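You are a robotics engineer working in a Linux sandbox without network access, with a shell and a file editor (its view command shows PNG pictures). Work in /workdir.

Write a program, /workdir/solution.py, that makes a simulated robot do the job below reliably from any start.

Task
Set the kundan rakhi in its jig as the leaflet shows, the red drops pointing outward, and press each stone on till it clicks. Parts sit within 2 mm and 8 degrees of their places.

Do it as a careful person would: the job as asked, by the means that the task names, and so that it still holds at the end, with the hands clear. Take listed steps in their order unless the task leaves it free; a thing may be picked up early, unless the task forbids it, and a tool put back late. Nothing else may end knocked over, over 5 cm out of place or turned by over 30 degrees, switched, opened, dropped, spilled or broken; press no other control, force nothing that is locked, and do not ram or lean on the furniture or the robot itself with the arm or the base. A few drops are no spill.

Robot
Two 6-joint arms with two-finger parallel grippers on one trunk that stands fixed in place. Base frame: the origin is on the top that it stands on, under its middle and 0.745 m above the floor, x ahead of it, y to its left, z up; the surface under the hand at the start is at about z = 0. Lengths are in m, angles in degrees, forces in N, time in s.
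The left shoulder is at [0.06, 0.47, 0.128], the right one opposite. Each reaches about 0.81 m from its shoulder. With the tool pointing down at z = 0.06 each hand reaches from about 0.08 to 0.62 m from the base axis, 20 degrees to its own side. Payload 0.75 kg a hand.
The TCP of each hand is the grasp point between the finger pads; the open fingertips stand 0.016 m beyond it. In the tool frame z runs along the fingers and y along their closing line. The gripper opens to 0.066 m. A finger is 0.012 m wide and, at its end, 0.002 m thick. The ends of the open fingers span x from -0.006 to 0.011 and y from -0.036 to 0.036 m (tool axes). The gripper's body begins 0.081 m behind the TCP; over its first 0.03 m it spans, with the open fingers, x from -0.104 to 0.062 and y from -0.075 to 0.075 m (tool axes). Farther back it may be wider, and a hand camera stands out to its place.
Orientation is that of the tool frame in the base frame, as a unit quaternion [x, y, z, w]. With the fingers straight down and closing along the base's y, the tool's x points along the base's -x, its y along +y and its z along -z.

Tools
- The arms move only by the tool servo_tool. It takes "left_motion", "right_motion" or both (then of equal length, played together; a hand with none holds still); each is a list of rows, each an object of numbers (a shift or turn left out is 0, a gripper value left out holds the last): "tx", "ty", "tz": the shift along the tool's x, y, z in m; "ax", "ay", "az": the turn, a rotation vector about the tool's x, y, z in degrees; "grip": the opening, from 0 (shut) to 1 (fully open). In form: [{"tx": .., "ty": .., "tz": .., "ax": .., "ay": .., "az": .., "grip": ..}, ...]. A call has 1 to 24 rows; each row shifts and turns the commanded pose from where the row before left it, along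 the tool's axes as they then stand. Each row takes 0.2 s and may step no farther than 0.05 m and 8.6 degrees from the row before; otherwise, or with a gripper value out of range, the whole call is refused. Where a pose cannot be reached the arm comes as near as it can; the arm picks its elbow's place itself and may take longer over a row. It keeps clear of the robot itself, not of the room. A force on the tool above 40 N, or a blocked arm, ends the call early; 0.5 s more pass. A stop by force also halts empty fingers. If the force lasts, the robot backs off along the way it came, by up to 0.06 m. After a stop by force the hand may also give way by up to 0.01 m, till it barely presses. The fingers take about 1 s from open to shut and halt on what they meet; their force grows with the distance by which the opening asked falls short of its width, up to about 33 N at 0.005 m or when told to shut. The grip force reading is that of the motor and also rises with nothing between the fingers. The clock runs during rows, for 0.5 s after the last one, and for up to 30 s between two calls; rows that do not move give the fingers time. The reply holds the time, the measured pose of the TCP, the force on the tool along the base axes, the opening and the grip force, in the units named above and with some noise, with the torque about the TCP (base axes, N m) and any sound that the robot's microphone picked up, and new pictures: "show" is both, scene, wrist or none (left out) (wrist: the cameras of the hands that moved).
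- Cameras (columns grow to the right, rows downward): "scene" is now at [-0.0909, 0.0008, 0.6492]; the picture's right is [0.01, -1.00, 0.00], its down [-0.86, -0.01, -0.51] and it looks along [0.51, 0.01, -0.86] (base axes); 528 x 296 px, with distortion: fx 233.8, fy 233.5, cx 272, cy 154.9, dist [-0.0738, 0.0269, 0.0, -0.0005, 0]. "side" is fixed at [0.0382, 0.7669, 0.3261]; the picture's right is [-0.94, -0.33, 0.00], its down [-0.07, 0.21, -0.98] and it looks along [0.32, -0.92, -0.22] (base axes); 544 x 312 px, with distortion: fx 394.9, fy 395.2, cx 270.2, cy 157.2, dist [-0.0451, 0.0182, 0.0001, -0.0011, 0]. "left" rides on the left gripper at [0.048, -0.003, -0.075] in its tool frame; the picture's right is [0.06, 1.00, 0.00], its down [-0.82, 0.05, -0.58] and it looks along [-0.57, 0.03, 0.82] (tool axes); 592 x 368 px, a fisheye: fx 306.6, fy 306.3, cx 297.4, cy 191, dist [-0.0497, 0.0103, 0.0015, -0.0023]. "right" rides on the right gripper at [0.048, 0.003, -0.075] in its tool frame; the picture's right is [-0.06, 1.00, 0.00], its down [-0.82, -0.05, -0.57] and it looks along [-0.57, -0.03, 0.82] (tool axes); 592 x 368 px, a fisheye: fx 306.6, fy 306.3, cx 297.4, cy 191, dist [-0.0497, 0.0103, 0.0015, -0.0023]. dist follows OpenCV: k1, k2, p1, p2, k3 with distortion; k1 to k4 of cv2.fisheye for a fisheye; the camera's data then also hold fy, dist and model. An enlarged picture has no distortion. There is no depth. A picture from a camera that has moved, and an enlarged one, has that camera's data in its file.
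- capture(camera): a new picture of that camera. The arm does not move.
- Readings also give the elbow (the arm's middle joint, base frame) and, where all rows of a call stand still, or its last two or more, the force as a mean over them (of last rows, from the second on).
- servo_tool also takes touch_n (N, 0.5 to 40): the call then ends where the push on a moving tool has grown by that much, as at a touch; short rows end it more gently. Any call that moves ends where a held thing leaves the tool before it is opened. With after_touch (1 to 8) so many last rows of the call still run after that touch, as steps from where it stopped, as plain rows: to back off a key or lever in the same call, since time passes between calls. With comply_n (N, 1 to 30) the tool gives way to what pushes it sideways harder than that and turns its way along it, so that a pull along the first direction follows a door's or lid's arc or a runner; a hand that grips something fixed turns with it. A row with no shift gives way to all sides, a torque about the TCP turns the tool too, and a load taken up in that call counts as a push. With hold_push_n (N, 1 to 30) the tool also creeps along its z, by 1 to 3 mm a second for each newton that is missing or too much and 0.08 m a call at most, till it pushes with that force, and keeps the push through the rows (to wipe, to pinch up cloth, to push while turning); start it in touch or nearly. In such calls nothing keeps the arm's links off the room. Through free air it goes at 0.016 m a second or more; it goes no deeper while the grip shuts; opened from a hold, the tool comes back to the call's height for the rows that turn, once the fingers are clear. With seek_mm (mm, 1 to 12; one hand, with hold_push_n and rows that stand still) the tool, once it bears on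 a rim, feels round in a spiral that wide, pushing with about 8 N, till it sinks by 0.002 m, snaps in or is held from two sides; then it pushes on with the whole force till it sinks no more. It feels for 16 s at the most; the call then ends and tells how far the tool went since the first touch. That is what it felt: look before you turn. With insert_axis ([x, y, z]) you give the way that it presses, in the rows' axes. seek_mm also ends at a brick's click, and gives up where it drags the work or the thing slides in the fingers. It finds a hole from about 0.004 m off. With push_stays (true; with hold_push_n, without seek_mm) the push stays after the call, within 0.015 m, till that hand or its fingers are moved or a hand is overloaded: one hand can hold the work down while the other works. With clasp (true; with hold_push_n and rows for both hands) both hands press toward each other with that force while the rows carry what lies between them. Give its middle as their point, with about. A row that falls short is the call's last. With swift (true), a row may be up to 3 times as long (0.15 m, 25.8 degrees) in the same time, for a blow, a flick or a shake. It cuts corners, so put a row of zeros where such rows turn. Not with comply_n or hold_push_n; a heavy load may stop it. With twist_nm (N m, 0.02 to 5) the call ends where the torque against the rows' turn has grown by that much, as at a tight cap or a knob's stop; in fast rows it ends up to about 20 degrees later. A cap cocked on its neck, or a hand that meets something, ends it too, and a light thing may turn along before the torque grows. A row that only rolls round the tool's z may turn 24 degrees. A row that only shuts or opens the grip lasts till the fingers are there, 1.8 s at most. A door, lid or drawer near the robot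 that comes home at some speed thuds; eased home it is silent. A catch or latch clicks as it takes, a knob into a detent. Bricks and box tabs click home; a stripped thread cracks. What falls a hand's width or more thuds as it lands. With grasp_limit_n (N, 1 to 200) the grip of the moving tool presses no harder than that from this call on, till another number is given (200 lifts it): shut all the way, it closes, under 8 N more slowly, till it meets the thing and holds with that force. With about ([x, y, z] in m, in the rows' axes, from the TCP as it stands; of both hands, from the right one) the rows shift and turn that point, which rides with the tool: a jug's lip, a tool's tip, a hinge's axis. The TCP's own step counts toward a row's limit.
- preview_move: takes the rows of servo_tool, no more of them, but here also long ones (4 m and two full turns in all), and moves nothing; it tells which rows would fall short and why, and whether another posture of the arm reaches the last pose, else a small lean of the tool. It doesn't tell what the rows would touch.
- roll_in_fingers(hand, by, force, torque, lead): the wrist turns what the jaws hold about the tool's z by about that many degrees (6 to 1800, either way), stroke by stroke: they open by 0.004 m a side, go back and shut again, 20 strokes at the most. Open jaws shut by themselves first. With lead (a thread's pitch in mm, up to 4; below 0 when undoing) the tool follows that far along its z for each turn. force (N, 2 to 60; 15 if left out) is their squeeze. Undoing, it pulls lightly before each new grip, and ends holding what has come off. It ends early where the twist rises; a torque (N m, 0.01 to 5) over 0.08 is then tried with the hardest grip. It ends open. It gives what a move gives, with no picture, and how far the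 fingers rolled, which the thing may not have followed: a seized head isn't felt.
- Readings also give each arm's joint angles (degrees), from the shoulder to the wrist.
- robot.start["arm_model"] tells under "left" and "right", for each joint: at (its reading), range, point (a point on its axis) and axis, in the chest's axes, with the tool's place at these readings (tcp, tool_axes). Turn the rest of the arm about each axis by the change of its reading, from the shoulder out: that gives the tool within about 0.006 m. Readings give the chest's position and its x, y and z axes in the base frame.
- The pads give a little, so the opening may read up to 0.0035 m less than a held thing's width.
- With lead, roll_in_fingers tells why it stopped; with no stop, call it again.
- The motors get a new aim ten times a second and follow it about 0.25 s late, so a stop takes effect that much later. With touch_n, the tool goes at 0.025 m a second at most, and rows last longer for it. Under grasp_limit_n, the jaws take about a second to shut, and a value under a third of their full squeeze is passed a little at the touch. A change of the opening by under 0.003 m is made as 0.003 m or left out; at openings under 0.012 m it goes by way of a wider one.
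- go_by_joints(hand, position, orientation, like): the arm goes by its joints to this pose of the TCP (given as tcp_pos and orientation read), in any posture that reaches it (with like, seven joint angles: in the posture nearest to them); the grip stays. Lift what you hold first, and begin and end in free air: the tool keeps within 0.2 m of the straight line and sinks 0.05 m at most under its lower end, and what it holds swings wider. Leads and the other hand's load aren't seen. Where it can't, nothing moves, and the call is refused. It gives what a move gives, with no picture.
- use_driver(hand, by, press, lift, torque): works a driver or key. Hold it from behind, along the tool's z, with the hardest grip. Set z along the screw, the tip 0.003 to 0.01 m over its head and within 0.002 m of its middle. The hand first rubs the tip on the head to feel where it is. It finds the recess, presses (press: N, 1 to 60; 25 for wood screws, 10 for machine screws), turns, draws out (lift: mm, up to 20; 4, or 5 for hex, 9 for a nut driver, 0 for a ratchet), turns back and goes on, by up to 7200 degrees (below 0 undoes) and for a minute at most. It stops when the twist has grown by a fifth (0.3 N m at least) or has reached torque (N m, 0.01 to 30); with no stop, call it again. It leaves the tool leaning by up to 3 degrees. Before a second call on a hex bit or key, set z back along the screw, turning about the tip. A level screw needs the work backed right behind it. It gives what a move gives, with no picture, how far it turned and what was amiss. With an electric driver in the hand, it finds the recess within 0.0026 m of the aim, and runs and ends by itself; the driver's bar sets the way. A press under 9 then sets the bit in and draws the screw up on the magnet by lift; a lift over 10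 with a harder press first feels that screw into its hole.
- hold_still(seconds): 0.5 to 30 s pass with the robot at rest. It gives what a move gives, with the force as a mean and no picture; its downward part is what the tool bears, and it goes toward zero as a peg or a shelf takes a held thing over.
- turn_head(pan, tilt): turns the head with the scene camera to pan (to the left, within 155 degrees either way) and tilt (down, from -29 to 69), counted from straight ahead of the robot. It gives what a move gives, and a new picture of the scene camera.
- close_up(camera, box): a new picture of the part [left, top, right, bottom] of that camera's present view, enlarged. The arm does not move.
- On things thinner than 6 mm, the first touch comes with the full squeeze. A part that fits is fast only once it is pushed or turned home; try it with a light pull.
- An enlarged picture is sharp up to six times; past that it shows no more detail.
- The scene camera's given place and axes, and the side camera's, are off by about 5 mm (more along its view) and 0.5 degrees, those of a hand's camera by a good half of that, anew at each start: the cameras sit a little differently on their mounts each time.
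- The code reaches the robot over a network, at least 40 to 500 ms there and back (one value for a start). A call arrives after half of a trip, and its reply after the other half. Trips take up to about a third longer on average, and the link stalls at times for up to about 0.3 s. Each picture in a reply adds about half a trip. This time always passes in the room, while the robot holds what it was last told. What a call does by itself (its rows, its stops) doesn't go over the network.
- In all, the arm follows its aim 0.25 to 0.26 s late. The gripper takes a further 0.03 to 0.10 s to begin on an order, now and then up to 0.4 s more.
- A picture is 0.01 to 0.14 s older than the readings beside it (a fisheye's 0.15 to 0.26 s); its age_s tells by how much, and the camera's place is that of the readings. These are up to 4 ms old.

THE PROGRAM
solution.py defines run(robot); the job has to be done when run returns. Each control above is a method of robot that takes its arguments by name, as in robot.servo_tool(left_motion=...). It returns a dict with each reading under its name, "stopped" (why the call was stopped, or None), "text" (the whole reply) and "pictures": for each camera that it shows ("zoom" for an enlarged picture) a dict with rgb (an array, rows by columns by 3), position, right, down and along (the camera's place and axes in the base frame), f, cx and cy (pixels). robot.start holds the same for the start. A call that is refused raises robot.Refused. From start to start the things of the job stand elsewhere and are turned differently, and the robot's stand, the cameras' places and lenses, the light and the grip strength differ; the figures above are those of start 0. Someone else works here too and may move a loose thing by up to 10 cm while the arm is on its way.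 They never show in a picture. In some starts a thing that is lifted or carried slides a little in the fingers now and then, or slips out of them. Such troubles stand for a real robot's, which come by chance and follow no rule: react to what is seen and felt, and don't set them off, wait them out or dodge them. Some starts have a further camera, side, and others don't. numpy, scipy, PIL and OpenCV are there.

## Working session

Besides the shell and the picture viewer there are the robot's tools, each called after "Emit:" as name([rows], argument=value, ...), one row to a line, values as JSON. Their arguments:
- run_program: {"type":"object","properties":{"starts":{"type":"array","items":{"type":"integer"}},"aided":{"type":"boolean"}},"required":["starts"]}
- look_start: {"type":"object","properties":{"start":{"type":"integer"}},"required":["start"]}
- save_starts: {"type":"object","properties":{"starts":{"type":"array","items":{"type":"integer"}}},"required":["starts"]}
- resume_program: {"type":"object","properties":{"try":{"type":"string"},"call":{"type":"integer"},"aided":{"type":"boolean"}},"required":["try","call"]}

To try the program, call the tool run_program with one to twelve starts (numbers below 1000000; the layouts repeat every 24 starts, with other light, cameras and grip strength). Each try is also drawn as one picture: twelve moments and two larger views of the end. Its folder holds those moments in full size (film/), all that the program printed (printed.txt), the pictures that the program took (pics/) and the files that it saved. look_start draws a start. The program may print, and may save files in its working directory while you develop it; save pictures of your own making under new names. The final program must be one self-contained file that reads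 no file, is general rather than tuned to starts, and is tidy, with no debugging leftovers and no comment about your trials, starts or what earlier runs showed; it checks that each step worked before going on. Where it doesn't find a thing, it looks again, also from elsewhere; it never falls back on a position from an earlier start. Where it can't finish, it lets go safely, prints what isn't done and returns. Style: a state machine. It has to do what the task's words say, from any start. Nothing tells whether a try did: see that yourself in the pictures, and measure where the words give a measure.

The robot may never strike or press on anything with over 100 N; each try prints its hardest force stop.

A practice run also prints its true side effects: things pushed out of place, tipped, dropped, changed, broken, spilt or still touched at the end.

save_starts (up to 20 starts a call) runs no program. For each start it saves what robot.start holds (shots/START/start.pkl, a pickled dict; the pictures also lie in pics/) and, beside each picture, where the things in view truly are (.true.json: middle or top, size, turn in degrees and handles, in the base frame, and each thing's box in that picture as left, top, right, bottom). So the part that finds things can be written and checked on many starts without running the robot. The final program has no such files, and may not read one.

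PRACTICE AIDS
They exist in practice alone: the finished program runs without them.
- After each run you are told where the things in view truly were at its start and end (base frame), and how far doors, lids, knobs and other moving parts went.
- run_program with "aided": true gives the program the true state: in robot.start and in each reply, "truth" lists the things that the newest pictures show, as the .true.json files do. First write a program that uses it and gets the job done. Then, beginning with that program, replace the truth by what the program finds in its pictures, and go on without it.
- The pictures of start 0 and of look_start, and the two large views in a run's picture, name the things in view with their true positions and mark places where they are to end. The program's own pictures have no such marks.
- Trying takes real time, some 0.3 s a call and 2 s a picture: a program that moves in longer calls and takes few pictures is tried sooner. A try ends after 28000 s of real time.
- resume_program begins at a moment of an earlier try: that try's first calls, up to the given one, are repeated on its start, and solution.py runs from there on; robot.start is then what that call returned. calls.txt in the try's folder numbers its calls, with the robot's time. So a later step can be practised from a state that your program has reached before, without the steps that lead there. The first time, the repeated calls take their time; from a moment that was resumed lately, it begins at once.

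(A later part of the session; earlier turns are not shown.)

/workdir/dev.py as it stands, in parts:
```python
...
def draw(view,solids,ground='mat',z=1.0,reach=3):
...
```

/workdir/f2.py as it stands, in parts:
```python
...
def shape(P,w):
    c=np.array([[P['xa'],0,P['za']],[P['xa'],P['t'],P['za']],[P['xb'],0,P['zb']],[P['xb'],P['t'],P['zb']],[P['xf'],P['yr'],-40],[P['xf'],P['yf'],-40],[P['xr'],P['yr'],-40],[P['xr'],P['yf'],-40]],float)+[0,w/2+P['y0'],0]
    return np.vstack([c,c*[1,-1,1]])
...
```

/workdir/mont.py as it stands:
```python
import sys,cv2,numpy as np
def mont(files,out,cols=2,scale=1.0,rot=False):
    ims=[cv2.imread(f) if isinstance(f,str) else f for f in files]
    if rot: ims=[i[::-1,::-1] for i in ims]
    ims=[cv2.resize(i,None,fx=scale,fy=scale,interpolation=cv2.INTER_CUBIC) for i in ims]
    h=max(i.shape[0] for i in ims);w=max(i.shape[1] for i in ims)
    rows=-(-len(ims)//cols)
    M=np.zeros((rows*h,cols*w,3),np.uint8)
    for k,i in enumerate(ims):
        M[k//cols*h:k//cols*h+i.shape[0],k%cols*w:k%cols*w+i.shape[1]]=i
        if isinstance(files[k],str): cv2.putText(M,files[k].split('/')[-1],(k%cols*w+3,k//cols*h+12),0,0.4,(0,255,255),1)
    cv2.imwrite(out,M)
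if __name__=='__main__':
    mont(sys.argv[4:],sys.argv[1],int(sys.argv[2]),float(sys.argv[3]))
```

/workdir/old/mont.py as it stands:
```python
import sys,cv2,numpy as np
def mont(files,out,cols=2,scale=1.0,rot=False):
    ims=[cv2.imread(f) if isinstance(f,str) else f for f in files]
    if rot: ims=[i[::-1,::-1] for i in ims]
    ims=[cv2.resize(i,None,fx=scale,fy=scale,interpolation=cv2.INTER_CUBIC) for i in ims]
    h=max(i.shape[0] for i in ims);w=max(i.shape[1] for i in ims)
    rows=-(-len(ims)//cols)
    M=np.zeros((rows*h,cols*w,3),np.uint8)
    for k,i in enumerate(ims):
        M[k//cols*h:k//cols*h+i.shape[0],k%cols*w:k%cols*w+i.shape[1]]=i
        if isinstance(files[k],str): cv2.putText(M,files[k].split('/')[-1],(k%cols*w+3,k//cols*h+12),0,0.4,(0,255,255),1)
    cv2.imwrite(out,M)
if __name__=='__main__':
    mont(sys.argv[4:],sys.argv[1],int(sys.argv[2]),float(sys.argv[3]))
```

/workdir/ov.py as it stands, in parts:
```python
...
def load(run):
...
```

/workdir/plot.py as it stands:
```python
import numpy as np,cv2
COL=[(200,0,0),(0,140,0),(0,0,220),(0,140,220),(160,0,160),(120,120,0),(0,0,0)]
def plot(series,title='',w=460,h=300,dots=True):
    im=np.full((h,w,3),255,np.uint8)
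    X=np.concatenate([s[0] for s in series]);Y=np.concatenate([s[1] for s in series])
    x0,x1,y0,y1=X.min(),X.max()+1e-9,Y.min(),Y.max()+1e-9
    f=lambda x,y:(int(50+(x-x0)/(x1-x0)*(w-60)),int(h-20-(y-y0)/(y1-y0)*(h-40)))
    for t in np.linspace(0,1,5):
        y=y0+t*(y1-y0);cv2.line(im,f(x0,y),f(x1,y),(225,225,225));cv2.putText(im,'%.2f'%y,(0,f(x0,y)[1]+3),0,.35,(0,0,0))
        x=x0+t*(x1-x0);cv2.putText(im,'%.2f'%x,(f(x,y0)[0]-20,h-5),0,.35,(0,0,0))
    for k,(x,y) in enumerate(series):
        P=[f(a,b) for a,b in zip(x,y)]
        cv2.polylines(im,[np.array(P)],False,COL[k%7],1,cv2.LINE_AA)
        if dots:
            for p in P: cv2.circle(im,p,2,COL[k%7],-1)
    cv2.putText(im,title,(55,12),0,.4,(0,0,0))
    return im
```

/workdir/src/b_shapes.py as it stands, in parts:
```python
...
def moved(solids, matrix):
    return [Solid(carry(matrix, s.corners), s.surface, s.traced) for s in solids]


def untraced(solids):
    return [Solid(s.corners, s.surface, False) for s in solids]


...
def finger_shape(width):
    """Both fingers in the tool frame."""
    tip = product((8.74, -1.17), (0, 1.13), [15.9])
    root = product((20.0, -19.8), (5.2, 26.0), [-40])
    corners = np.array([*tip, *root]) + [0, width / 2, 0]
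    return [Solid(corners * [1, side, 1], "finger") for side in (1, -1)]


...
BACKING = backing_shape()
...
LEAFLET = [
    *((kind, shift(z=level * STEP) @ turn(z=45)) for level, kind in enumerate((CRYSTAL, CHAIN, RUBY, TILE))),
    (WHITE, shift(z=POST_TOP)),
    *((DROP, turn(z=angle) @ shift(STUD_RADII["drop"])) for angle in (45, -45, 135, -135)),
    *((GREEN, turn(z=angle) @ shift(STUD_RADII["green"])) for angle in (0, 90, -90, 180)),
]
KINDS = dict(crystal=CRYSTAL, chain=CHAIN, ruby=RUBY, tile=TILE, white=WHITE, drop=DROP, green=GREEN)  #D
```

```bash
cd /workdir && head -70 runs/023_start13/notes.txt; echo ======; head -70 runs/023_start4/notes.txt
```

```text
[0 0s] survey 0 crystal border
[8 8s]   jig [ 341.85 -134.45   19.  ] 20
[8 8s] choose 0 crystal border
[8 8s]   plan right 3.3 1.3 [427.11  -8.98  20.  ] tilt 12
[8 8s] calibrate 0 crystal border
[10 15s]    calibrate [ 3.18 -4.92 -0.58 -0.17  1.44 -3.56] 0.86 184
[13 24s]    calibrate [ 2.98  2.55  0.53 -0.52  0.37  0.27] 0.74 220
[15 28s]    calibrate [ 0.94  1.45  2.26 -0.29 -0.34  0.05] 0.99 284
[17 33s]    calibrate [ 0.58 -1.51 -0.97  0.62  0.45 -0.01] 0.83 238
[19 37s]    calibrate [-1.03  0.36  0.3   0.46  0.04 -0.14] 0.9 276
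[21 42s]    calibrate [-0.44 -0.33 -0.02  0.47 -0.36  0.05] 0.9 262
[23 46s]    calibrate [ 0.21 -0.23 -0.08 -0.15 -0.22 -0.09] 0.91 253
[26 54s]    calibrate [ 0.26 -0.04  0.14 -0.34 -0.04 -0.02] 0.78 222
[28 58s]    calibrate [-0.02 -0.26  0.28 -0.17  0.03 -0.08] 0.89 257
[30 62s]    calibrate [-0.14  0.28 -0.23 -0.34 -0.19 -0.03] 0.98 258
[34 71s]    fingers [-0.17  0.09 -1.12  0.08  0.1   0.02] 0.95 138
[36 73s]    fingers [-0.01 -0.01 -0.27 -0.14 -0.07 -0.16] 0.99 219
[36 73s]   offsets [ 1.27 -0.14  0.27 -1.29 -1.13 -2.85] mount [-0.66  0.22  1.31 -0.08  0.01  0.04] B [ 346.18 -132.27   25.96   -0.     -0.      0.83]
[36 73s] choose 0 crystal border
[36 73s]   plan right 1.5 1.3 [431.44  -6.8   18.96] tilt 12
[36 73s] locate 0 crystal border
[38 78s]    locate [ 0.07  6.43 -0.83 -0.31 -0.06  0.09] 0.45 224
[40 80s]    locate [ 1.37  4.69  4.32  0.09 -0.15 -0.12] 0.38 85
[40 80s]    locate [ 2.56  1.71  6.11 -3.26 -0.9  -0.4 ] 0.37 109
[40 80s]    locate [ 0.21  5.6   0.22  0.07 -0.03  0.44] 0.34 84
[40 80s]    locate [ 2.44  1.85  3.73  0.82 -0.03  0.06] 0.34 105
[40 80s]    locate [-1.47  3.02  1.11  0.44 -0.94 -0.36] 0.3 96
[40 80s]    locate [-2.01  2.83  1.34 -2.06 -1.35 -0.72] 0.33 107
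[40 80s]    locate [-6.65 49.1  12.34 -0.    0.    3.86] 0.13 21
[40 80s] SETBACK the crystal border is not where it was thought to be
[40 80s] recover 0 crystal border
[40 80s] survey 0 crystal border
[47 87s]   jig [ 341.85 -134.46   19.  ] 20
[47 87s] choose 0 crystal border
[47 87s]   plan left 9.9 6.5 [370.32 149.95  20.  ] tilt 28
[47 87s] calibrate 0 crystal border
[50 97s]    calibrate [ 7.5   6.13 -5.5   3.14 -0.67 -4.29] 0.87 189
[53 105s]    calibrate [ 5.6   1.17  2.14  0.22 -0.29  0.43] 0.9 248
[55 108s]    calibrate [-0.55 -0.92  0.76 -0.59 -0.18 -0.4 ] 0.91 265
[57 112s]    calibrate [-0.71 -0.27 -0.58  0.02  0.13  0.12] 0.89 264
[59 118s]    calibrate [-0.34  0.14  0.21  0.05 -0.22 -0.07] 0.85 252
[61 121s]    calibrate [ 0.2   0.08  0.57 -0.1  -0.24  0.06] 0.97 274
[63 126s]    calibrate [-0.16  0.   -0.02 -0.07 -0.09 -0.01] 0.96 269
[65 129s]    calibrate [-0.06  0.21 -0.23 -0.17 -0.04  0.01] 0.96 269
[67 134s]    calibrate [-0.53  0.14  0.12  0.14  0.3   0.07] 0.89 277
[69 138s]    calibrate [ 0.02 -0.03  0.19  0.52 -0.11 -0.05] 0.92 252
[73 150s]    fingers [-0.23 -0.23  0.48  0.09  0.02 -0.14] 0.84 93
[75 152s]    fingers [-0.4  -0.11  1.17 -0.12  0.04  0.34] 0.8 131
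[75 152s]   offsets [ 1.02 -0.3  -0.1  -0.77 -1.24  5.58] mount [ 0.8   0.17  0.01 -0.14 -0.09 -0.26] B [ 344.79 -138.36   29.99    0.     -0.     -0.51]
[75 152s] choose 0 crystal border
[75 152s]   plan left 8.6 6.5 [373.26 146.04  22.99] tilt 28
[75 152s] locate 0 crystal border
[77 158s]    locate [ 0.74 16.37 -2.64  0.02  0.   45.13] 0.03 18
[79 160s]    locate [ -5.92 -36.88  15.39  -0.01   0.    19.56] 0.03 9
[79 160s]    locate [ 52.05 -37.46  12.15   0.19  -1.96  -1.08] 0.03 7
[79 160s]    locate [ 60.66 -41.21   7.38   0.     0.     4.86] 0.04 8
[79 160s]    locate [ 53.31 -41.28   7.86  -0.71   1.47   0.02] 0.12 28
[79 160s]    locate [ 46.5  -41.47  15.08  -0.12   0.83  -0.7 ] 0.07 16
[79 160s]    locate [-13.56 -37.72   3.56   0.96  -0.03   8.86] 0.09 29
[79 160s]    locate [25.79 57.54 19.48  0.04  0.1  39.97] 0.17 42
[79 160s] SETBACK the crystal border is not where it was thought to be
[79 160s] recover 0 crystal border
[79 160s] survey 0 crystal border
[86 166s]   jig [ 341.8  -134.47   19.  ] 20
[86 166s] choose 0 crystal border
[86 166s]   plan right 4.5 18.7 [353.77  67.71  18.96] tilt 16
[86 166s] locate 0 crystal border
[88 175s]    locate [-3.77 -0.78  1.19 -0.01 -0.01 -0.13] 0.21 116
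[90 177s]    locate [-5.03  0.98  0.81  0.02 -0.02  0.18] 0.21 48
[90 177s]    locate [-1.15  0.56 -1.56 -0.51  1.53  1.77] 0.19 53
======
[0 0s] survey 0 crystal border
[8 7s]   jig [ 246.97 -134.05   19.  ] 29
[8 7s] choose 0 crystal border
[8 7s]   plan right 2.0 4.4 [332.08  -6.37  20.  ] tilt 0
[8 7s] calibrate 0 crystal border
[10 15s]    calibrate [13.64  1.48 -3.34 -1.81 -3.43 -0.74] 0.87 172
[13 25s]    calibrate [-6.73 -2.07 -1.64  2.    0.17  0.75] 0.87 258
[15 30s]    calibrate [-0.79  0.13 -0.25  0.23  0.01  0.07] 0.99 272
[17 34s]    calibrate [ 0.1   0.55  0.45 -0.52 -0.58  0.28] 0.74 226
[19 38s]    calibrate [ 0.48 -0.17  0.03  0.23  0.42  0.24] 0.84 248
[22 46s]    calibrate [-0.27 -0.16  0.49  1.01  0.   -0.01] 0.91 284
[25 57s]    calibrate [ 0.44  0.16 -0.03 -0.15 -0.2  -0.08] 0.83 238
[27 61s]    calibrate [ 0.    0.42 -0.33 -0.23  0.09 -0.08] 0.98 277
[29 65s]    calibrate [ 0.06 -0.04  0.14 -0.1   0.   -0.01] 0.98 281
[31 70s]    calibrate [ 0.28 -0.51 -0.01 -0.38 -0.05 -0.05] 0.8 236
[35 80s]    fingers [ 0.14  0.17 -0.74  0.12  0.26 -0.16] 0.92 127
[37 83s]    fingers [ 0.37  0.01 -0.83 -0.12  0.16 -0.26] 0.91 222
[37 83s]   offsets [-1.08 -0.04 -0.41  3.5   1.26 -2.79] mount [ 0.72 -1.67 -2.49 -0.06  0.16  0.28] B [ 246.24 -131.69   26.54   -0.     -0.     -0.03]
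[37 83s] choose 0 crystal border
[37 83s]   plan right 0.0 4.4 [331.35  -4.    19.54] tilt 0
[37 83s] locate 0 crystal border
[39 87s]    locate [ 2.52  3.58 -2.94 -0.55 -0.1   0.14] 0.37 217
[41 89s]    locate [ 3.56  2.05  3.14 -0.07 -0.12 -0.65] 0.48 104
[41 89s]    locate [ 3.16  5.95 -9.33 -3.97 -2.38 -1.08] 0.49 120
[41 89s]    locate [ 3.64  5.07 -6.48 -0.11 -0.12 -0.39] 0.46 104
[41 89s]    locate [ 4.42 -0.7   5.   -3.2  -0.59 -0.26] 0.3 89
[41 89s]    locate [ 4.47  0.28  1.84 -3.1  -0.82 -0.39] 0.28 82
[41 89s]    locate [ 4.48  0.77 -1.07 -0.08  0.25  0.2 ] 0.27 82
[41 89s]    locate [ 5.52  6.55 -0.14 -0.03 -0.03 -0.52] 0.31 59
[41 89s] take 0 crystal border
[43 92s]    take/correct_part [-0.81 -1.08  0.97 -0.21 -0.75  0.97] 0.39 415
[43 92s] SETBACK the crystal border is not between the fingers
[43 92s] recover 0 crystal border
[43 92s] locate 0 crystal border
[45 95s]    locate [-0.42  0.9  -1.54  0.36  0.07  1.15] 0.36 226
[47 98s]    locate [ 0.2  -1.71  3.38 -0.09 -0.11  0.6 ] 0.46 110
[47 98s]    locate [-0.81  0.2  -4.17 -4.45 -2.89  0.24] 0.42 119
[47 98s]    locate [ 0.27  1.19 -6.03 -0.15 -0.06  0.9 ] 0.47 115
[47 98s]    locate [-0.78  1.19 -7.35 -4.42 -3.17  0.26] 0.43 119
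[47 98s]    locate [-2.35 -3.1   1.22 -0.65 -0.93  0.81] 0.26 88
[47 98s]    locate [ 1.67 -1.98 -2.17 -0.41  0.16  1.23] 0.27 89
[47 98s]    locate [ 2.82 -2.49 -5.79 -0.08 -0.01  1.06] 0.33 67
[47 98s] take 0 crystal border
[49 101s]    take/correct_part [-0.24  1.34  1.65 -0.75 -0.05  0.22] 0.3 304
[49 101s] SETBACK the crystal border is not between the fingers
[49 101s] recover 0 crystal border
[49 101s] locate 0 crystal border
[51 104s]    locate [-0.73  2.15 -2.45 -0.38 -0.33  0.45] 0.35 225
[53 106s]    locate [ 0.43 -0.1   4.05 -0.09 -0.14 -0.39] 0.44 109
[53 106s]    locate [ 0.15  4.03 -8.74 -4.04 -2.33 -0.84] 0.47 125
[53 106s]    locate [ 0.46  2.89 -5.39 -0.12 -0.13 -0.13] 0.46 117
[53 106s]    locate [ 1.71  0.03  1.52 -8.66 -0.19  0.34] 0.35 120
[53 106s]    locate [ 1.76 -1.64  1.61 -0.17  0.31  0.38] 0.26 89
[53 106s]    locate [-2.78 -2.31  3.68 -4.35 -0.89  0.02] 0.3 119
[53 106s]    locate [ 3.12 -0.72 -5.05 -0.02  0.03  0.56] 0.32 67
[53 106s] take 0 crystal border
[55 109s]    take/correct_part [-1.09 -1.54  1.4  -0.4  -0.45  0.93] 0.45 466
[55 109s] SETBACK the crystal border is not between the fingers
[55 109s] recover 0 crystal border
[55 109s] locate 0 crystal border
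[57 112s]    locate [-0.75  0.39 -1.68  0.24  0.15  1.03] 0.36 227
[59 114s]    locate [-0.2  -1.84  3.22 -0.06 -0.11  0.34] 0.42 95
[59 114s]    locate [-0.49  2.24 -9.51 -4.3  -2.4  -0.03] 0.51 136
[59 114s]    locate [ 3.24 -1.07 -0.9  -0.09 -0.06  1.1 ] 0.39 93
[59 114s]    locate [ 1.22 -3.92  4.62 -3.25 -0.46  0.83] 0.22 78
[59 114s]    locate [ 1.25 -3.43  1.82 -0.55 -0.01  1.08] 0.24 81
[59 114s]    locate [-3.2  -3.7   2.56 -3.78 -0.82  0.92] 0.29 106
[59 114s]    locate [ 2.52 -2.31 -6.93  0.01  0.04  1.62] 0.33 64
[59 114s] take 0 crystal border
[61 118s]    take/correct_part [-0.55 -0.88  2.47 -0.29 -0.46  0.95] 0.44 467
```

```bash
cd /workdir && cat src/c_vision.py src/b_shapes.py
```

```text
# -------------------------------------------------------------------- vision

class View:
    """An enlarged picture with the pose of its camera."""

    def __init__(self, picture):
        self.focal = picture["f"]
        self.centre = np.array([picture["cx"], picture["cy"]])
        self.size = np.array(picture["rgb"].shape[1::-1])
        self.camera = camera_pose(picture)
        self.colour = cv2.GaussianBlur(picture["rgb"].astype(np.float32), (0, 0), 1.0)
        red, green, blue = np.log(self.colour + 10).transpose(2, 0, 1)
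        self.tone = np.dstack([green - blue, red - green, (red + green + blue) / 3])

    def project(self, points):
        """Pixels of points in the base frame."""
        seen = carry(inverse(self.camera), points)
        return seen[..., :2] / np.maximum(seen[..., 2:], 5) * self.focal + self.centre

    def on_level(self, pixel, height):
        """The point at a given height that a pixel shows."""
        ray = self.camera[:3, :3] @ np.r_[(pixel - self.centre) / self.focal, 1]
        return self.camera[:3, 3] + ray * (height - self.camera[2, 3]) / ray[2]

    def pixels_per_mm(self, point):
        return self.focal / carry(inverse(self.camera), point)[2]

    @cached_property
    def slopes(self):
        """Gradients of the tones at half size, by tone and direction."""
        small = cv2.pyrDown(self.tone)
        return np.array([[cv2.Sobel(small[..., k], -1, dx, 1 - dx, scale=1 / 8) for dx in (1, 0)]
                         for k in range(3)])

    def ignore(self, solid):
        """Keeps searches off a solid."""
        hull = cv2.convexHull(np.round(self.project(solid.corners) / 2).astype(np.int32))
        mask = cv2.fillConvexPoly(np.zeros(self.slopes.shape[2:], np.uint8), hull, 1)
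        self.slopes[..., cv2.dilate(mask, np.ones((7, 7))) > 0] = 0

    def gem_of(self, stone):
        """The colour of the gem of a stone at a pose."""
        pixels = self.project(carry(stone, np.c_[circle(2.8), np.full(32, 7)]))
        x, y = np.clip(np.round(pixels), 0, self.size - 1).astype(int).T
        tone = np.median(self.tone[y, x, :2], 0)
        return min(("white", "red", "green"), key=lambda gem: np.linalg.norm(tone - TONES[gem][:2]))


def camera_pose(picture):
    axes = np.array([picture["right"], picture["down"], picture["along"]]).T
    return pose(Rotation.from_matrix(axes).as_matrix(), np.array(picture["position"]) * 1000)


def box_around(lens, camera, point, radius):
    """The part of a camera's picture that holds what lies within a radius of a point."""
    seen = carry(inverse(camera), point)
    angle = np.arctan2(np.hypot(*seen[:2]), seen[2])
    spot = angle if lens.get("model") == "fisheye" else np.tan(min(angle, 1.1))
    spot *= 1 + np.dot(lens.get("dist", [0, 0])[:2], spot ** np.array([2, 4]))
    middle = [lens["cx"], lens["cy"]] + lens["f"] * spot * seen[:2] / np.hypot(*seen[:2])
    size = np.array(lens["rgb"].shape[1::-1])
    half = int(np.clip(lens["f"] * np.arctan2(radius, np.linalg.norm(seen)), 40, size.min() / 2))
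    middle = np.clip(np.round(middle), half, size - half).astype(int)
    return np.r_[middle - half, middle + half].tolist()


@dataclass
class Outline:
    """Points on the visible outline of solids, with the change of tone expected across each."""
    points: np.ndarray
    pixels: np.ndarray
    normals: np.ndarray
    channels: np.ndarray
    contrasts: np.ndarray


def outline_of(view, solids, ground="mat", spacing=4.0):
    solids = sorted(solids, key=lambda s: s.corners[:, 2].max())
    corners = np.vstack([s.corners for s in solids])
    pixels = view.project(corners)
    labels = np.zeros(view.size[::-1], np.int32)
    samples, first = [np.zeros((0, 6))], 0
    for label, solid in enumerate(solids, 1):
        own = pixels[first:first + len(solid.corners)]
        if (own.max(0) > 0).all() and (own.min(0) < view.size).all():
            hull = first + cv2.convexHull(own.astype(np.float32), returnPoints=False)[:, 0]
            cv2.fillConvexPoly(labels, np.round(pixels[hull] * 16).astype(np.int32), label, cv2.LINE_8, 4)
            if solid.traced:
                after = np.roll(hull, -1)
                sides = pixels[after] - pixels[hull]
                lengths = np.hypot(*sides.T)
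                ends = np.r_[0, np.cumsum(lengths)]
                count = max(6, int(ends[-1] / spacing))
                along = (np.arange(count) + 0.5) * ends[-1] / count
                side = np.searchsorted(ends, along) - 1
                share = (along - ends[side]) / lengths[side]
                normals = sides[side, ::-1] * [1, -1] / lengths[side, None]
                samples.append(np.c_[np.full(count, label), hull[side], after[side], share, normals])
        first += len(solid.corners)
    samples = np.vstack(samples)
    label, start, end = samples[:, :3].astype(int).T
    points = corners[start] + (corners[end] - corners[start]) * samples[:, 3:4]
    normals, at = samples[:, 4:], view.project(points)

    def label_at(distance):
        x, y = np.clip(np.round(at + normals * distance), 0, view.size - 1).astype(int).T
        return labels[y, x]

    tones = np.array([TONES[ground]] + [TONES[s.surface] for s in solids])
    beyond = label_at(2)
    change = tones[beyond] - tones[label]
    channels = np.where(abs(change[:, 0]) >= 0.3, 0, np.where(abs(change[:, 1]) >= 0.6, 1, 2))
    contrasts = change[np.arange(len(change)), channels]
    keep = ((at > 6) & (at < view.size - 7)).all(1) & (abs(contrasts) > 0.2)
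    keep &= (label_at(-2) == label) & (beyond < label)
    keep &= (tones[label_at(-3.5)] == tones[label]).all(1) & (tones[label_at(3.5)] == tones[beyond]).all(1)
    return Outline(points[keep], at[keep], normals[keep], channels[keep], contrasts[keep])


def profiles(image, pixels, normals, steps):
    """The image along each normal."""
    tangents = normals[:, ::-1] * [1, -1]
    total = 0
    for aside in (-1, 1):
        at = ((pixels + aside * tangents)[:, None] + normals[:, None] * steps[:, None]).astype(np.float32)
        total = total + cv2.remap(image, at[..., 0], at[..., 1], cv2.INTER_LINEAR,
                                  borderMode=cv2.BORDER_REPLICATE)
    return total / 2


def peak_of(slope, weight):
    """Place and height of the best peak in each row, counted from the row's middle."""
    rows = np.arange(len(slope))
    inner = slope[:, 1:-1]
    merit = np.where((inner >= slope[:, :-2]) & (inner > slope[:, 2:]), weight, 0)
    best = merit.argmax(1) + 1
    before, top, after = slope[rows, best - 1], slope[rows, best], slope[rows, best + 1]
    nudge = np.clip(0.5 * (before - after) / np.minimum(before - 2 * top + after, -1e-9), -0.5, 0.5)
    return best + nudge - (slope.shape[1] - 1) / 2, np.where(merit.max(1) > 0, top, 0)


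def edges_near(view, outline, reach):
    """How far each edge lies from the outline, in pixels, and how clear it is."""
    rows = np.arange(len(outline.pixels))
    steps = np.arange(-reach - 2.0, reach + 3)
    tone = profiles(view.tone, outline.pixels, outline.normals, steps)[rows, :, outline.channels]
    slope = (tone[:, 2:] - tone[:, :-2]) / 2 / outline.contrasts[:, None]
    nearness = np.exp(-0.5 * (steps[2:-2] / reach) ** 2)
    gaps, strength = peak_of(slope, np.minimum(slope[:, 1:-1], 0.25) * nearness)

    # Tones shift an edge toward its darker side; the colours themselves place it truly.
    colour = profiles(view.colour, outline.pixels + outline.normals * gaps[:, None],
                      outline.normals, np.arange(-4.0, 5))
    inside, outside = colour[:, 0], colour[:, -1]
    outer = outside / np.maximum(np.linalg.norm(outside, axis=1, keepdims=True), 1e-6)
    own = inside - outer * (inside * outer).sum(1, keepdims=True)
    own = np.where(outline.channels[:, None] == 2, inside - outside, own)
    amount = np.einsum("nsc,nc->ns", colour, own)
    slope = amount[:, :-2] - amount[:, 2:]
    nudge, height = peak_of(slope, slope[:, 1:-1])
    clear = np.where((strength > 0.05) & (height > 0), np.minimum(strength / 0.15, 1), 0)
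    return gaps + np.where(clear > 0, nudge, 0), clear


def best_shift(view, outline, reach):
    """The shift in pixels, up to reach, that lays the outline best on edges, and its merit."""
    half = int(reach / 2) + 1
    if len(outline.pixels) < 12:
        return np.zeros(2), 0.0
    slopes = np.pad(view.slopes, [(0, 0), (0, 0), (half, half), (half, half)])
    chosen = np.arange(0, len(outline.pixels), max(1, len(outline.pixels) // 150))
    merit = 0
    for k in chosen:
        x, y = np.round(outline.pixels[k] / 2).astype(int)
        window = slopes[outline.channels[k], :, y:y + 2 * half + 1, x:x + 2 * half + 1]
        normal = (outline.normals[k] / outline.contrasts[k]).astype(np.float32)
        merit = merit + np.clip(window[0] * normal[0] + window[1] * normal[1], -0.1, 0.2)
    _, best, _, at = cv2.minMaxLoc(merit)
    return 2.0 * (np.array(at) - half), best / len(chosen) / 0.2


@dataclass
class Fit:
    pose: np.ndarray
    information: np.ndarray
    support: float
    edges: int


EDGE_NOISE = 1.5


def fit_shape(view, shape, guess, covariance, around=(), ground="mat", start=None, reaches=(8, 5, 3, 3)):
    """The pose at which a shape's outline lies on the picture's edges, given a guess and its covariance."""
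    place = guess if start is None else start
    prior = np.linalg.inv(covariance)
    for reach in reaches:
        outline = outline_of(view, moved(shape, place) + untraced(around), ground)
        if len(outline.pixels) < 12:
            return Fit(place, np.zeros((6, 6)), 0.0, 0)
        gaps, clear = edges_near(view, outline, reach)
        goals = outline.pixels + outline.normals * gaps[:, None]
        points = carry(inverse(place), outline.points)
        for round_ in range(4):
            relative = inverse(view.camera) @ place
            seen = carry(relative, points)
            flat = seen[:, :2] / seen[:, 2:]
            misses = ((flat * view.focal + view.centre - goals) * outline.normals).sum(1)
            pull = np.c_[outline.normals, -(flat * outline.normals).sum(1)] * view.focal / seen[:, 2:]
            pull = pull @ relative[:3, :3]
            jacobian = np.c_[pull, np.cross(points, pull)]
            scale = max(1.0, reach / (2 + round_))
            weights = clear / (1 + (misses / scale) ** 2) ** 2 / EDGE_NOISE ** 2
            information = jacobian.T @ (jacobian * weights[:, None])
            gradient = jacobian.T @ (weights * misses) + prior @ vector_of(inverse(guess) @ place)
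            place = place @ motion(-np.linalg.solve(information + prior, gradient))
    on_edge = (clear > 0) & (abs(misses) < 1.5)
    return Fit(place, information, on_edge.mean(), on_edge.sum())


def find_shape(view, shape, guess, covariance, reach, headings=(0,), rises=(0,), around=(), ground="mat"):
    """As fit_shape, after a search within reach (mm) of the guess over given turns and heights."""
    middle = guess[:3, 3]
    trials = []
    for angle, rise in product(headings, rises):
        trial = shift(*view.on_level(view.project(middle), middle[2] + rise) - middle) @ guess @ turn(z=angle)
        outline = outline_of(view, moved(shape, trial) + untraced(around), ground)
        step, merit = best_shift(view, outline, reach * view.pixels_per_mm(middle))
        found = view.on_level(view.project(middle) + step, trial[2, 3])
        trials.append((merit, pose(trial[:3, :3], found)))
    start = max(trials, key=lambda trial: trial[0])[1]
    return fit_shape(view, shape, guess, covariance, around, ground, start)


# -------------------------------------------------------------------- shapes

# What a surface looks like in any light: log(green / blue), log(red / green), log(brightness).
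TONES = {
    "mat": (0, 0, 0), "table": (0, 0, 1), "finger": (0, 0, 0), "wood": (0.4, 0.3, 0.8),
    "gold": (0.85, 0.3, 0.5), "felt": (-0.7, 1.5, 0.5), "red": (-0.2, 1.3, 0.3),
    "white": (0, 0, 1), "green": (0.7, -0.9, 0.3), "unknown": (np.nan,) * 3,
}


@dataclass
class Solid:
    """A convex piece; the outline of a traced one is looked for in pictures."""
    corners: np.ndarray
    surface: str
    traced: bool = True


def moved(solids, matrix):
    return [Solid(carry(matrix, s.corners), s.surface, s.traced) for s in solids]


def untraced(solids):
    return [Solid(s.corners, s.surface, False) for s in solids]


def circle(radius, count=32):
    angles = np.arange(count) * 2 * np.pi / count
    return radius * np.c_[np.cos(angles), np.sin(angles)]


def square(half):
    return half * np.array([[1.0, 1], [-1, 1], [-1, -1], [1, -1]])


def pear(radius, tip):
    start = np.arccos(radius / tip)
    angles = np.linspace(start, 2 * np.pi - start, 24)
    return np.vstack([radius * np.c_[np.cos(angles), np.sin(angles)], [tip, 0]])


def loft(surface, *layers, at=(0, 0), traced=True):
    """The solid spanned by outlines at given heights."""
    return Solid(np.vstack([np.c_[outline + at, np.full(len(outline), height)]
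                            for outline, height in layers]), surface, traced)


def row_of_gems(half, count):
    side = np.c_[np.full(count - 1, half), np.linspace(-half, half, count)[:-1], np.zeros(count - 1)]
    return np.vstack([carry(turn(z=90 * k), side)[:, :2] for k in range(4)])


def frame_shape(outer, inner, height):
    bar = np.array([[outer, outer], [outer, -outer], [inner, inner], [inner, -inner]])
    return [solid for k in range(4)
            for solid in moved([loft("gold", (bar, 0), (bar, height))], turn(z=90 * k))]


def gem_border(outer, inner, height, row, count, radius, girdle, top, surface):
    gem = circle(radius, 8)
    return frame_shape(outer, inner, height) + [
        loft(surface, (gem, height), (gem, girdle), (0.55 * gem, top), at=at) for at in row_of_gems(row, count)]


def chain_border():
    ball = [(circle(0.85 * np.cos(rise), 10), 3.94 + 0.85 * np.sin(rise)) for rise in (-0.3, 0.2, 0.7, 1.2)]
    rows = np.vstack([row_of_gems(16.46, 16), row_of_gems(14.28, 14)])
    return frame_shape(17.28, 13.57, 3.69) + [loft("gold", *ball, at=at) for at in rows]


def stone_shape(cup, gem, surface):
    return [loft("gold", (cup, 0), (cup, 5.6)), loft(surface, (gem, 5.93), (gem, 6.25), (0.52 * gem, STONE_TOP))]


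def finger_shape(width):
    """Both fingers in the tool frame."""
    tip = product((8.74, -1.17), (0, 1.13), [15.9])
    root = product((20.0, -19.8), (5.2, 26.0), [-40])
    corners = np.array([*tip, *root]) + [0, width / 2, 0]
    return [Solid(corners * [1, side, 1], "finger") for side in (1, -1)]


FINGERTIP = np.array([3.8, 0, 15.9])
FELT_HEIGHT = 27.0
STEP = 3.2
STEP_HALVES = (16.5, 12.2, 7.9)
STUD_HEIGHT = 3.3
POST_TOP = 13.3
STUD_RADII = {"drop": 28.25, "green": 37.25}
DISC_RADIUS = 42.85
STONE_TOP = 8.2


def backing_shape():
    """The backing in its jig; z is 0 on the felt, x runs through a green stone's stud."""
    def stud(at, foot):
        return loft("gold", (circle(1.9, 16), foot), (circle(1.9, 16), foot + STUD_HEIGHT - 0.7),
                    (circle(1.3, 16), foot + STUD_HEIGHT), at=at)

    diamond = turn(z=45)
    disc = circle(DISC_RADIUS, 96)
    solids = [loft("wood", (circle(50, 48), -3), traced=False), loft("felt", (disc, 0), (disc, -2.6))]
    for k in range(4):
        lug = square(1) * [2.5, 10.5] + [45.3, 0]
        tie = square(1) * [6, 3] + [48, 0]
        solids += moved([loft("unknown", (lug, -3), (lug, 1), traced=False)], turn(z=45 + 90 * k))
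        solids += moved([loft("unknown", (tie, -3), (tie, 0.5), traced=False)], turn(z=90 * k))
        solids += moved([stud((STUD_RADII["green"], 0), 0)], turn(z=90 * k))
        solids += moved([stud((STUD_RADII["drop"], 0), 0)], turn(z=45 + 90 * k))
    for level, half in enumerate(STEP_HALVES, 1):
        solids += moved([loft("felt", (square(half), level * STEP), traced=False)], diamond)
    post = loft("gold", (square(2.6), 3 * STEP), (square(2.6), POST_TOP - 0.6), (square(2), POST_TOP))
    return solids + moved([post], diamond) + [stud((0, 0), POST_TOP)]


BACKING = backing_shape()


@dataclass
class Kind:
    """A kind of part. Its frame lies in its underside, on the axis of its hole."""
    name: str
    shape: list
    surface: str
    half: float
    period: float
    hover: float
    tips: tuple

    @property
    def is_stone(self):
        return self.name.endswith("stone")


CRYSTAL = Kind("crystal border", gem_border(22.13, 17.88, 2.96, 20.02, 11, 1.7, 3.66, 5.27, "white"),
               "white", half=22.1, period=90, hover=5.5, tips=(11, 0, 1.0))
CHAIN = Kind("ball chain border", chain_border(), "gold", half=17.3, period=90, hover=5.5, tips=(0, 0, 1.2))
RUBY = Kind("ruby border", gem_border(12.98, 9.18, 3.14, 11.13, 7, 1.83, 3.46, 4.96, "red"),
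            "red", half=13.0, period=90, hover=5.5, tips=(0, 0, 1.0))
TILE = Kind("centre tile", gem_border(8.65, 2.88, 4.04, 7.21, 8, 0.71, 4.37, 4.87, "red"),
            "gold", half=8.6, period=90, hover=8.5, tips=(0, 0, 1.5))
WHITE = Kind("white stone", stone_shape(circle(5.22), circle(4.33, 8), "white"),
             "white", half=5.2, period=45, hover=5.5, tips=(0, 0, 3.0))
DROP = Kind("red drop stone", stone_shape(pear(5.2, 10.42), pear(4.27, 8.41), "red"),
            "red", half=5.2, period=360, hover=6.0, tips=(2, 0, 3.0))
GREEN = Kind("green stone", stone_shape(circle(5.22), circle(4.33, 8), "green"),
             "green", half=5.2, period=45, hover=6.0, tips=(0, 0, 3.0))

# The leaflet: each part with its place on the backing.
LEAFLET = [
    *((kind, shift(z=level * STEP) @ turn(z=45)) for level, kind in enumerate((CRYSTAL, CHAIN, RUBY, TILE))),
    (WHITE, shift(z=POST_TOP)),
    *((DROP, turn(z=angle) @ shift(STUD_RADII["drop"])) for angle in (45, -45, 135, -135)),
    *((GREEN, turn(z=angle) @ shift(STUD_RADII["green"])) for angle in (0, 90, -90, 180)),
]
KINDS = dict(crystal=CRYSTAL, chain=CHAIN, ruby=RUBY, tile=TILE, white=WHITE, drop=DROP, green=GREEN)  #D
```

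```bash
cd /workdir && cat ov.py dev.py t1.py; ls runs/023_start4/pics | head -40
```

```text
from dev import *
def load(run):
    log=pickle.load(open(f'runs/{run}/log.pkl','rb'));keep=pickle.load(open(f'runs/{run}/keep.pkl','rb'))
    files=sorted(glob.glob(f'runs/{run}/pics/*zoom*.png'))
    zc=[i for i,l in enumerate(log) if 'zoom' in l[2].get('pictures',{})]
    assert len(files)==len(zc),(len(files),len(zc))
    fm=dict(zip(zc,files))
    def view(call,camera=None):
        p=dict(log[call][2]['pictures']['zoom']);p['rgb']=cv2.imread(fm[call])[...,::-1].copy()
        v=View(p)
        if camera is not None: v.camera=camera
        return v
    return log,keep,view
import sys,glob,json,pickle,time,os
import numpy as np,cv2
from mont import mont
from plot import plot
np.set_printoptions(precision=2,suppress=True,linewidth=200)
for _f in sorted(glob.glob('/workdir/src/[a-z]_*.py')): exec(compile(open(_f).read(),_f,'exec'))
def draw(view,solids,ground='mat',z=1.0,reach=3):
    o=outline_of(view,solids,ground)
    im=cv2.resize(np.clip(255*(view.colour/255)**.75,0,255).astype(np.uint8)[...,::-1],None,fx=z,fy=z,interpolation=cv2.INTER_CUBIC)
    if len(o.pixels)==0: return im
    d,w=edges_near(view,o,reach)
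    for k,u in enumerate(o.pixels):
        col=(0,255,0) if (w[k]>0 and abs(d[k])<1.5) else (255,80,0)
        cv2.circle(im,tuple(np.round(((u+.5)*z-.5)*4).astype(int)),4,col,-1,cv2.LINE_AA,2)
    return im
def deg(v): return np.r_[v[:3],np.degrees(v[3:])]
from ov import *
for run in ('018_start13','018_start0','018_start3'):
    log,keep,view=load(run)
    for k in keep:
        if k['tag']!='locate': continue
        kind=[K for K in KINDS.values() if K.name==k['kind']][0]
        v=view(k['call'],k['camera']);t=time.time()
        f=find_shape(v,kind.shape,k['guess'],spread(18,(.5,.5,90)),18,range(0,kind.period,15 if kind.is_stone else 6),around=moved(finger_shape(k['width']),k['tool']))
        print(run[4:],kind.name,(f.pose-k['pose'])[:3,3],round(f.support,2),round(k['support'],2),v.gem_of(f.pose) if kind.is_stone else '',round(time.time()-t,1))
000_left.json
000_left.png
000_right.json
000_right.png
000_scene.json
000_scene.png
000_side.json
000_side.png
004_scene.json
004_scene.png
005_zoom.json
005_zoom.png
006_zoom.json
006_zoom.png
007_zoom.json
007_zoom.png
008_zoom.json
008_zoom.png
009_zoom.json
009_zoom.png
012_zoom.json
012_zoom.png
016_zoom.json
016_zoom.png
019_zoom.json
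019_zoom.png
021_zoom.json
021_zoom.png
024_zoom.json
024_zoom.png
028_zoom.json
028_zoom.png
032_zoom.json
032_zoom.png
035_zoom.json
035_zoom.png
037_zoom.json
037_zoom.png
040_zoom.json
040_zoom.png
```

```bash
cd /workdir && cat mont.py | head -20; cat > v1.py <<'E'
from ov import *
import sys
ims=[]
for spec in sys.argv[1:]:
    run,call,*n=spec.split(':');call=int(call);n=int(n[0]) if n else 0
    log,keep,view=load(run)
    k=[k for k in keep if k['call']==call][n]
    kind=[K for K in KINDS.values() if K.name==k['kind']][0]
    v=view(call,k['camera'])
    if 'backing' in k['tag'] or 'calib' in k['tag']:
        sh=moved(BACKING+untraced([s for kk,se in LEAFLET[:k['step']] for s in moved(kk.shape,se)]),k['pose'])
    else: sh=moved(kind.shape,k['pose'])
    ar=moved(finger_shape(k['width']),k['tool'])
    im=draw(v,sh+untraced(ar),z=1.0)
    im=cv2.resize(im,(700,700),interpolation=cv2.INTER_AREA) if im.shape[0]>700 else cv2.resize(im,(700,700))
    cv2.putText(im,f"{spec} {k['tag']} {k['support']:.2f}",(5,20),0,.6,(255,255,255),2)
    ims.append(im)
while len(ims)%2: ims.append(ims[0]*0)
cv2.imwrite('pics/v1.png',np.vstack([np.hstack(ims[i:i+2]) for i in range(0,len(ims),2)]))
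E
python3 v1.py 023_start4:39 023_start4:43 023_start13:38 023_start4:41
```

```text
import sys,cv2,numpy as np
def mont(files,out,cols=2,scale=1.0,rot=False):
    ims=[cv2.imread(f) if isinstance(f,str) else f for f in files]
    if rot: ims=[i[::-1,::-1] for i in ims]
    ims=[cv2.resize(i,None,fx=scale,fy=scale,interpolation=cv2.INTER_CUBIC) for i in ims]
    h=max(i.shape[0] for i in ims);w=max(i.shape[1] for i in ims)
    rows=-(-len(ims)//cols)
    M=np.zeros((rows*h,cols*w,3),np.uint8)
    for k,i in enumerate(ims):
        M[k//cols*h:k//cols*h+i.shape[0],k%cols*w:k%cols*w+i.shape[1]]=i
        if isinstance(files[k],str): cv2.putText(M,files[k].split('/')[-1],(k%cols*w+3,k//cols*h+12),0,0.4,(0,255,255),1)
    cv2.imwrite(out,M)
if __name__=='__main__':
    mont(sys.argv[4:],sys.argv[1],int(sys.argv[2]),float(sys.argv[3]))
```

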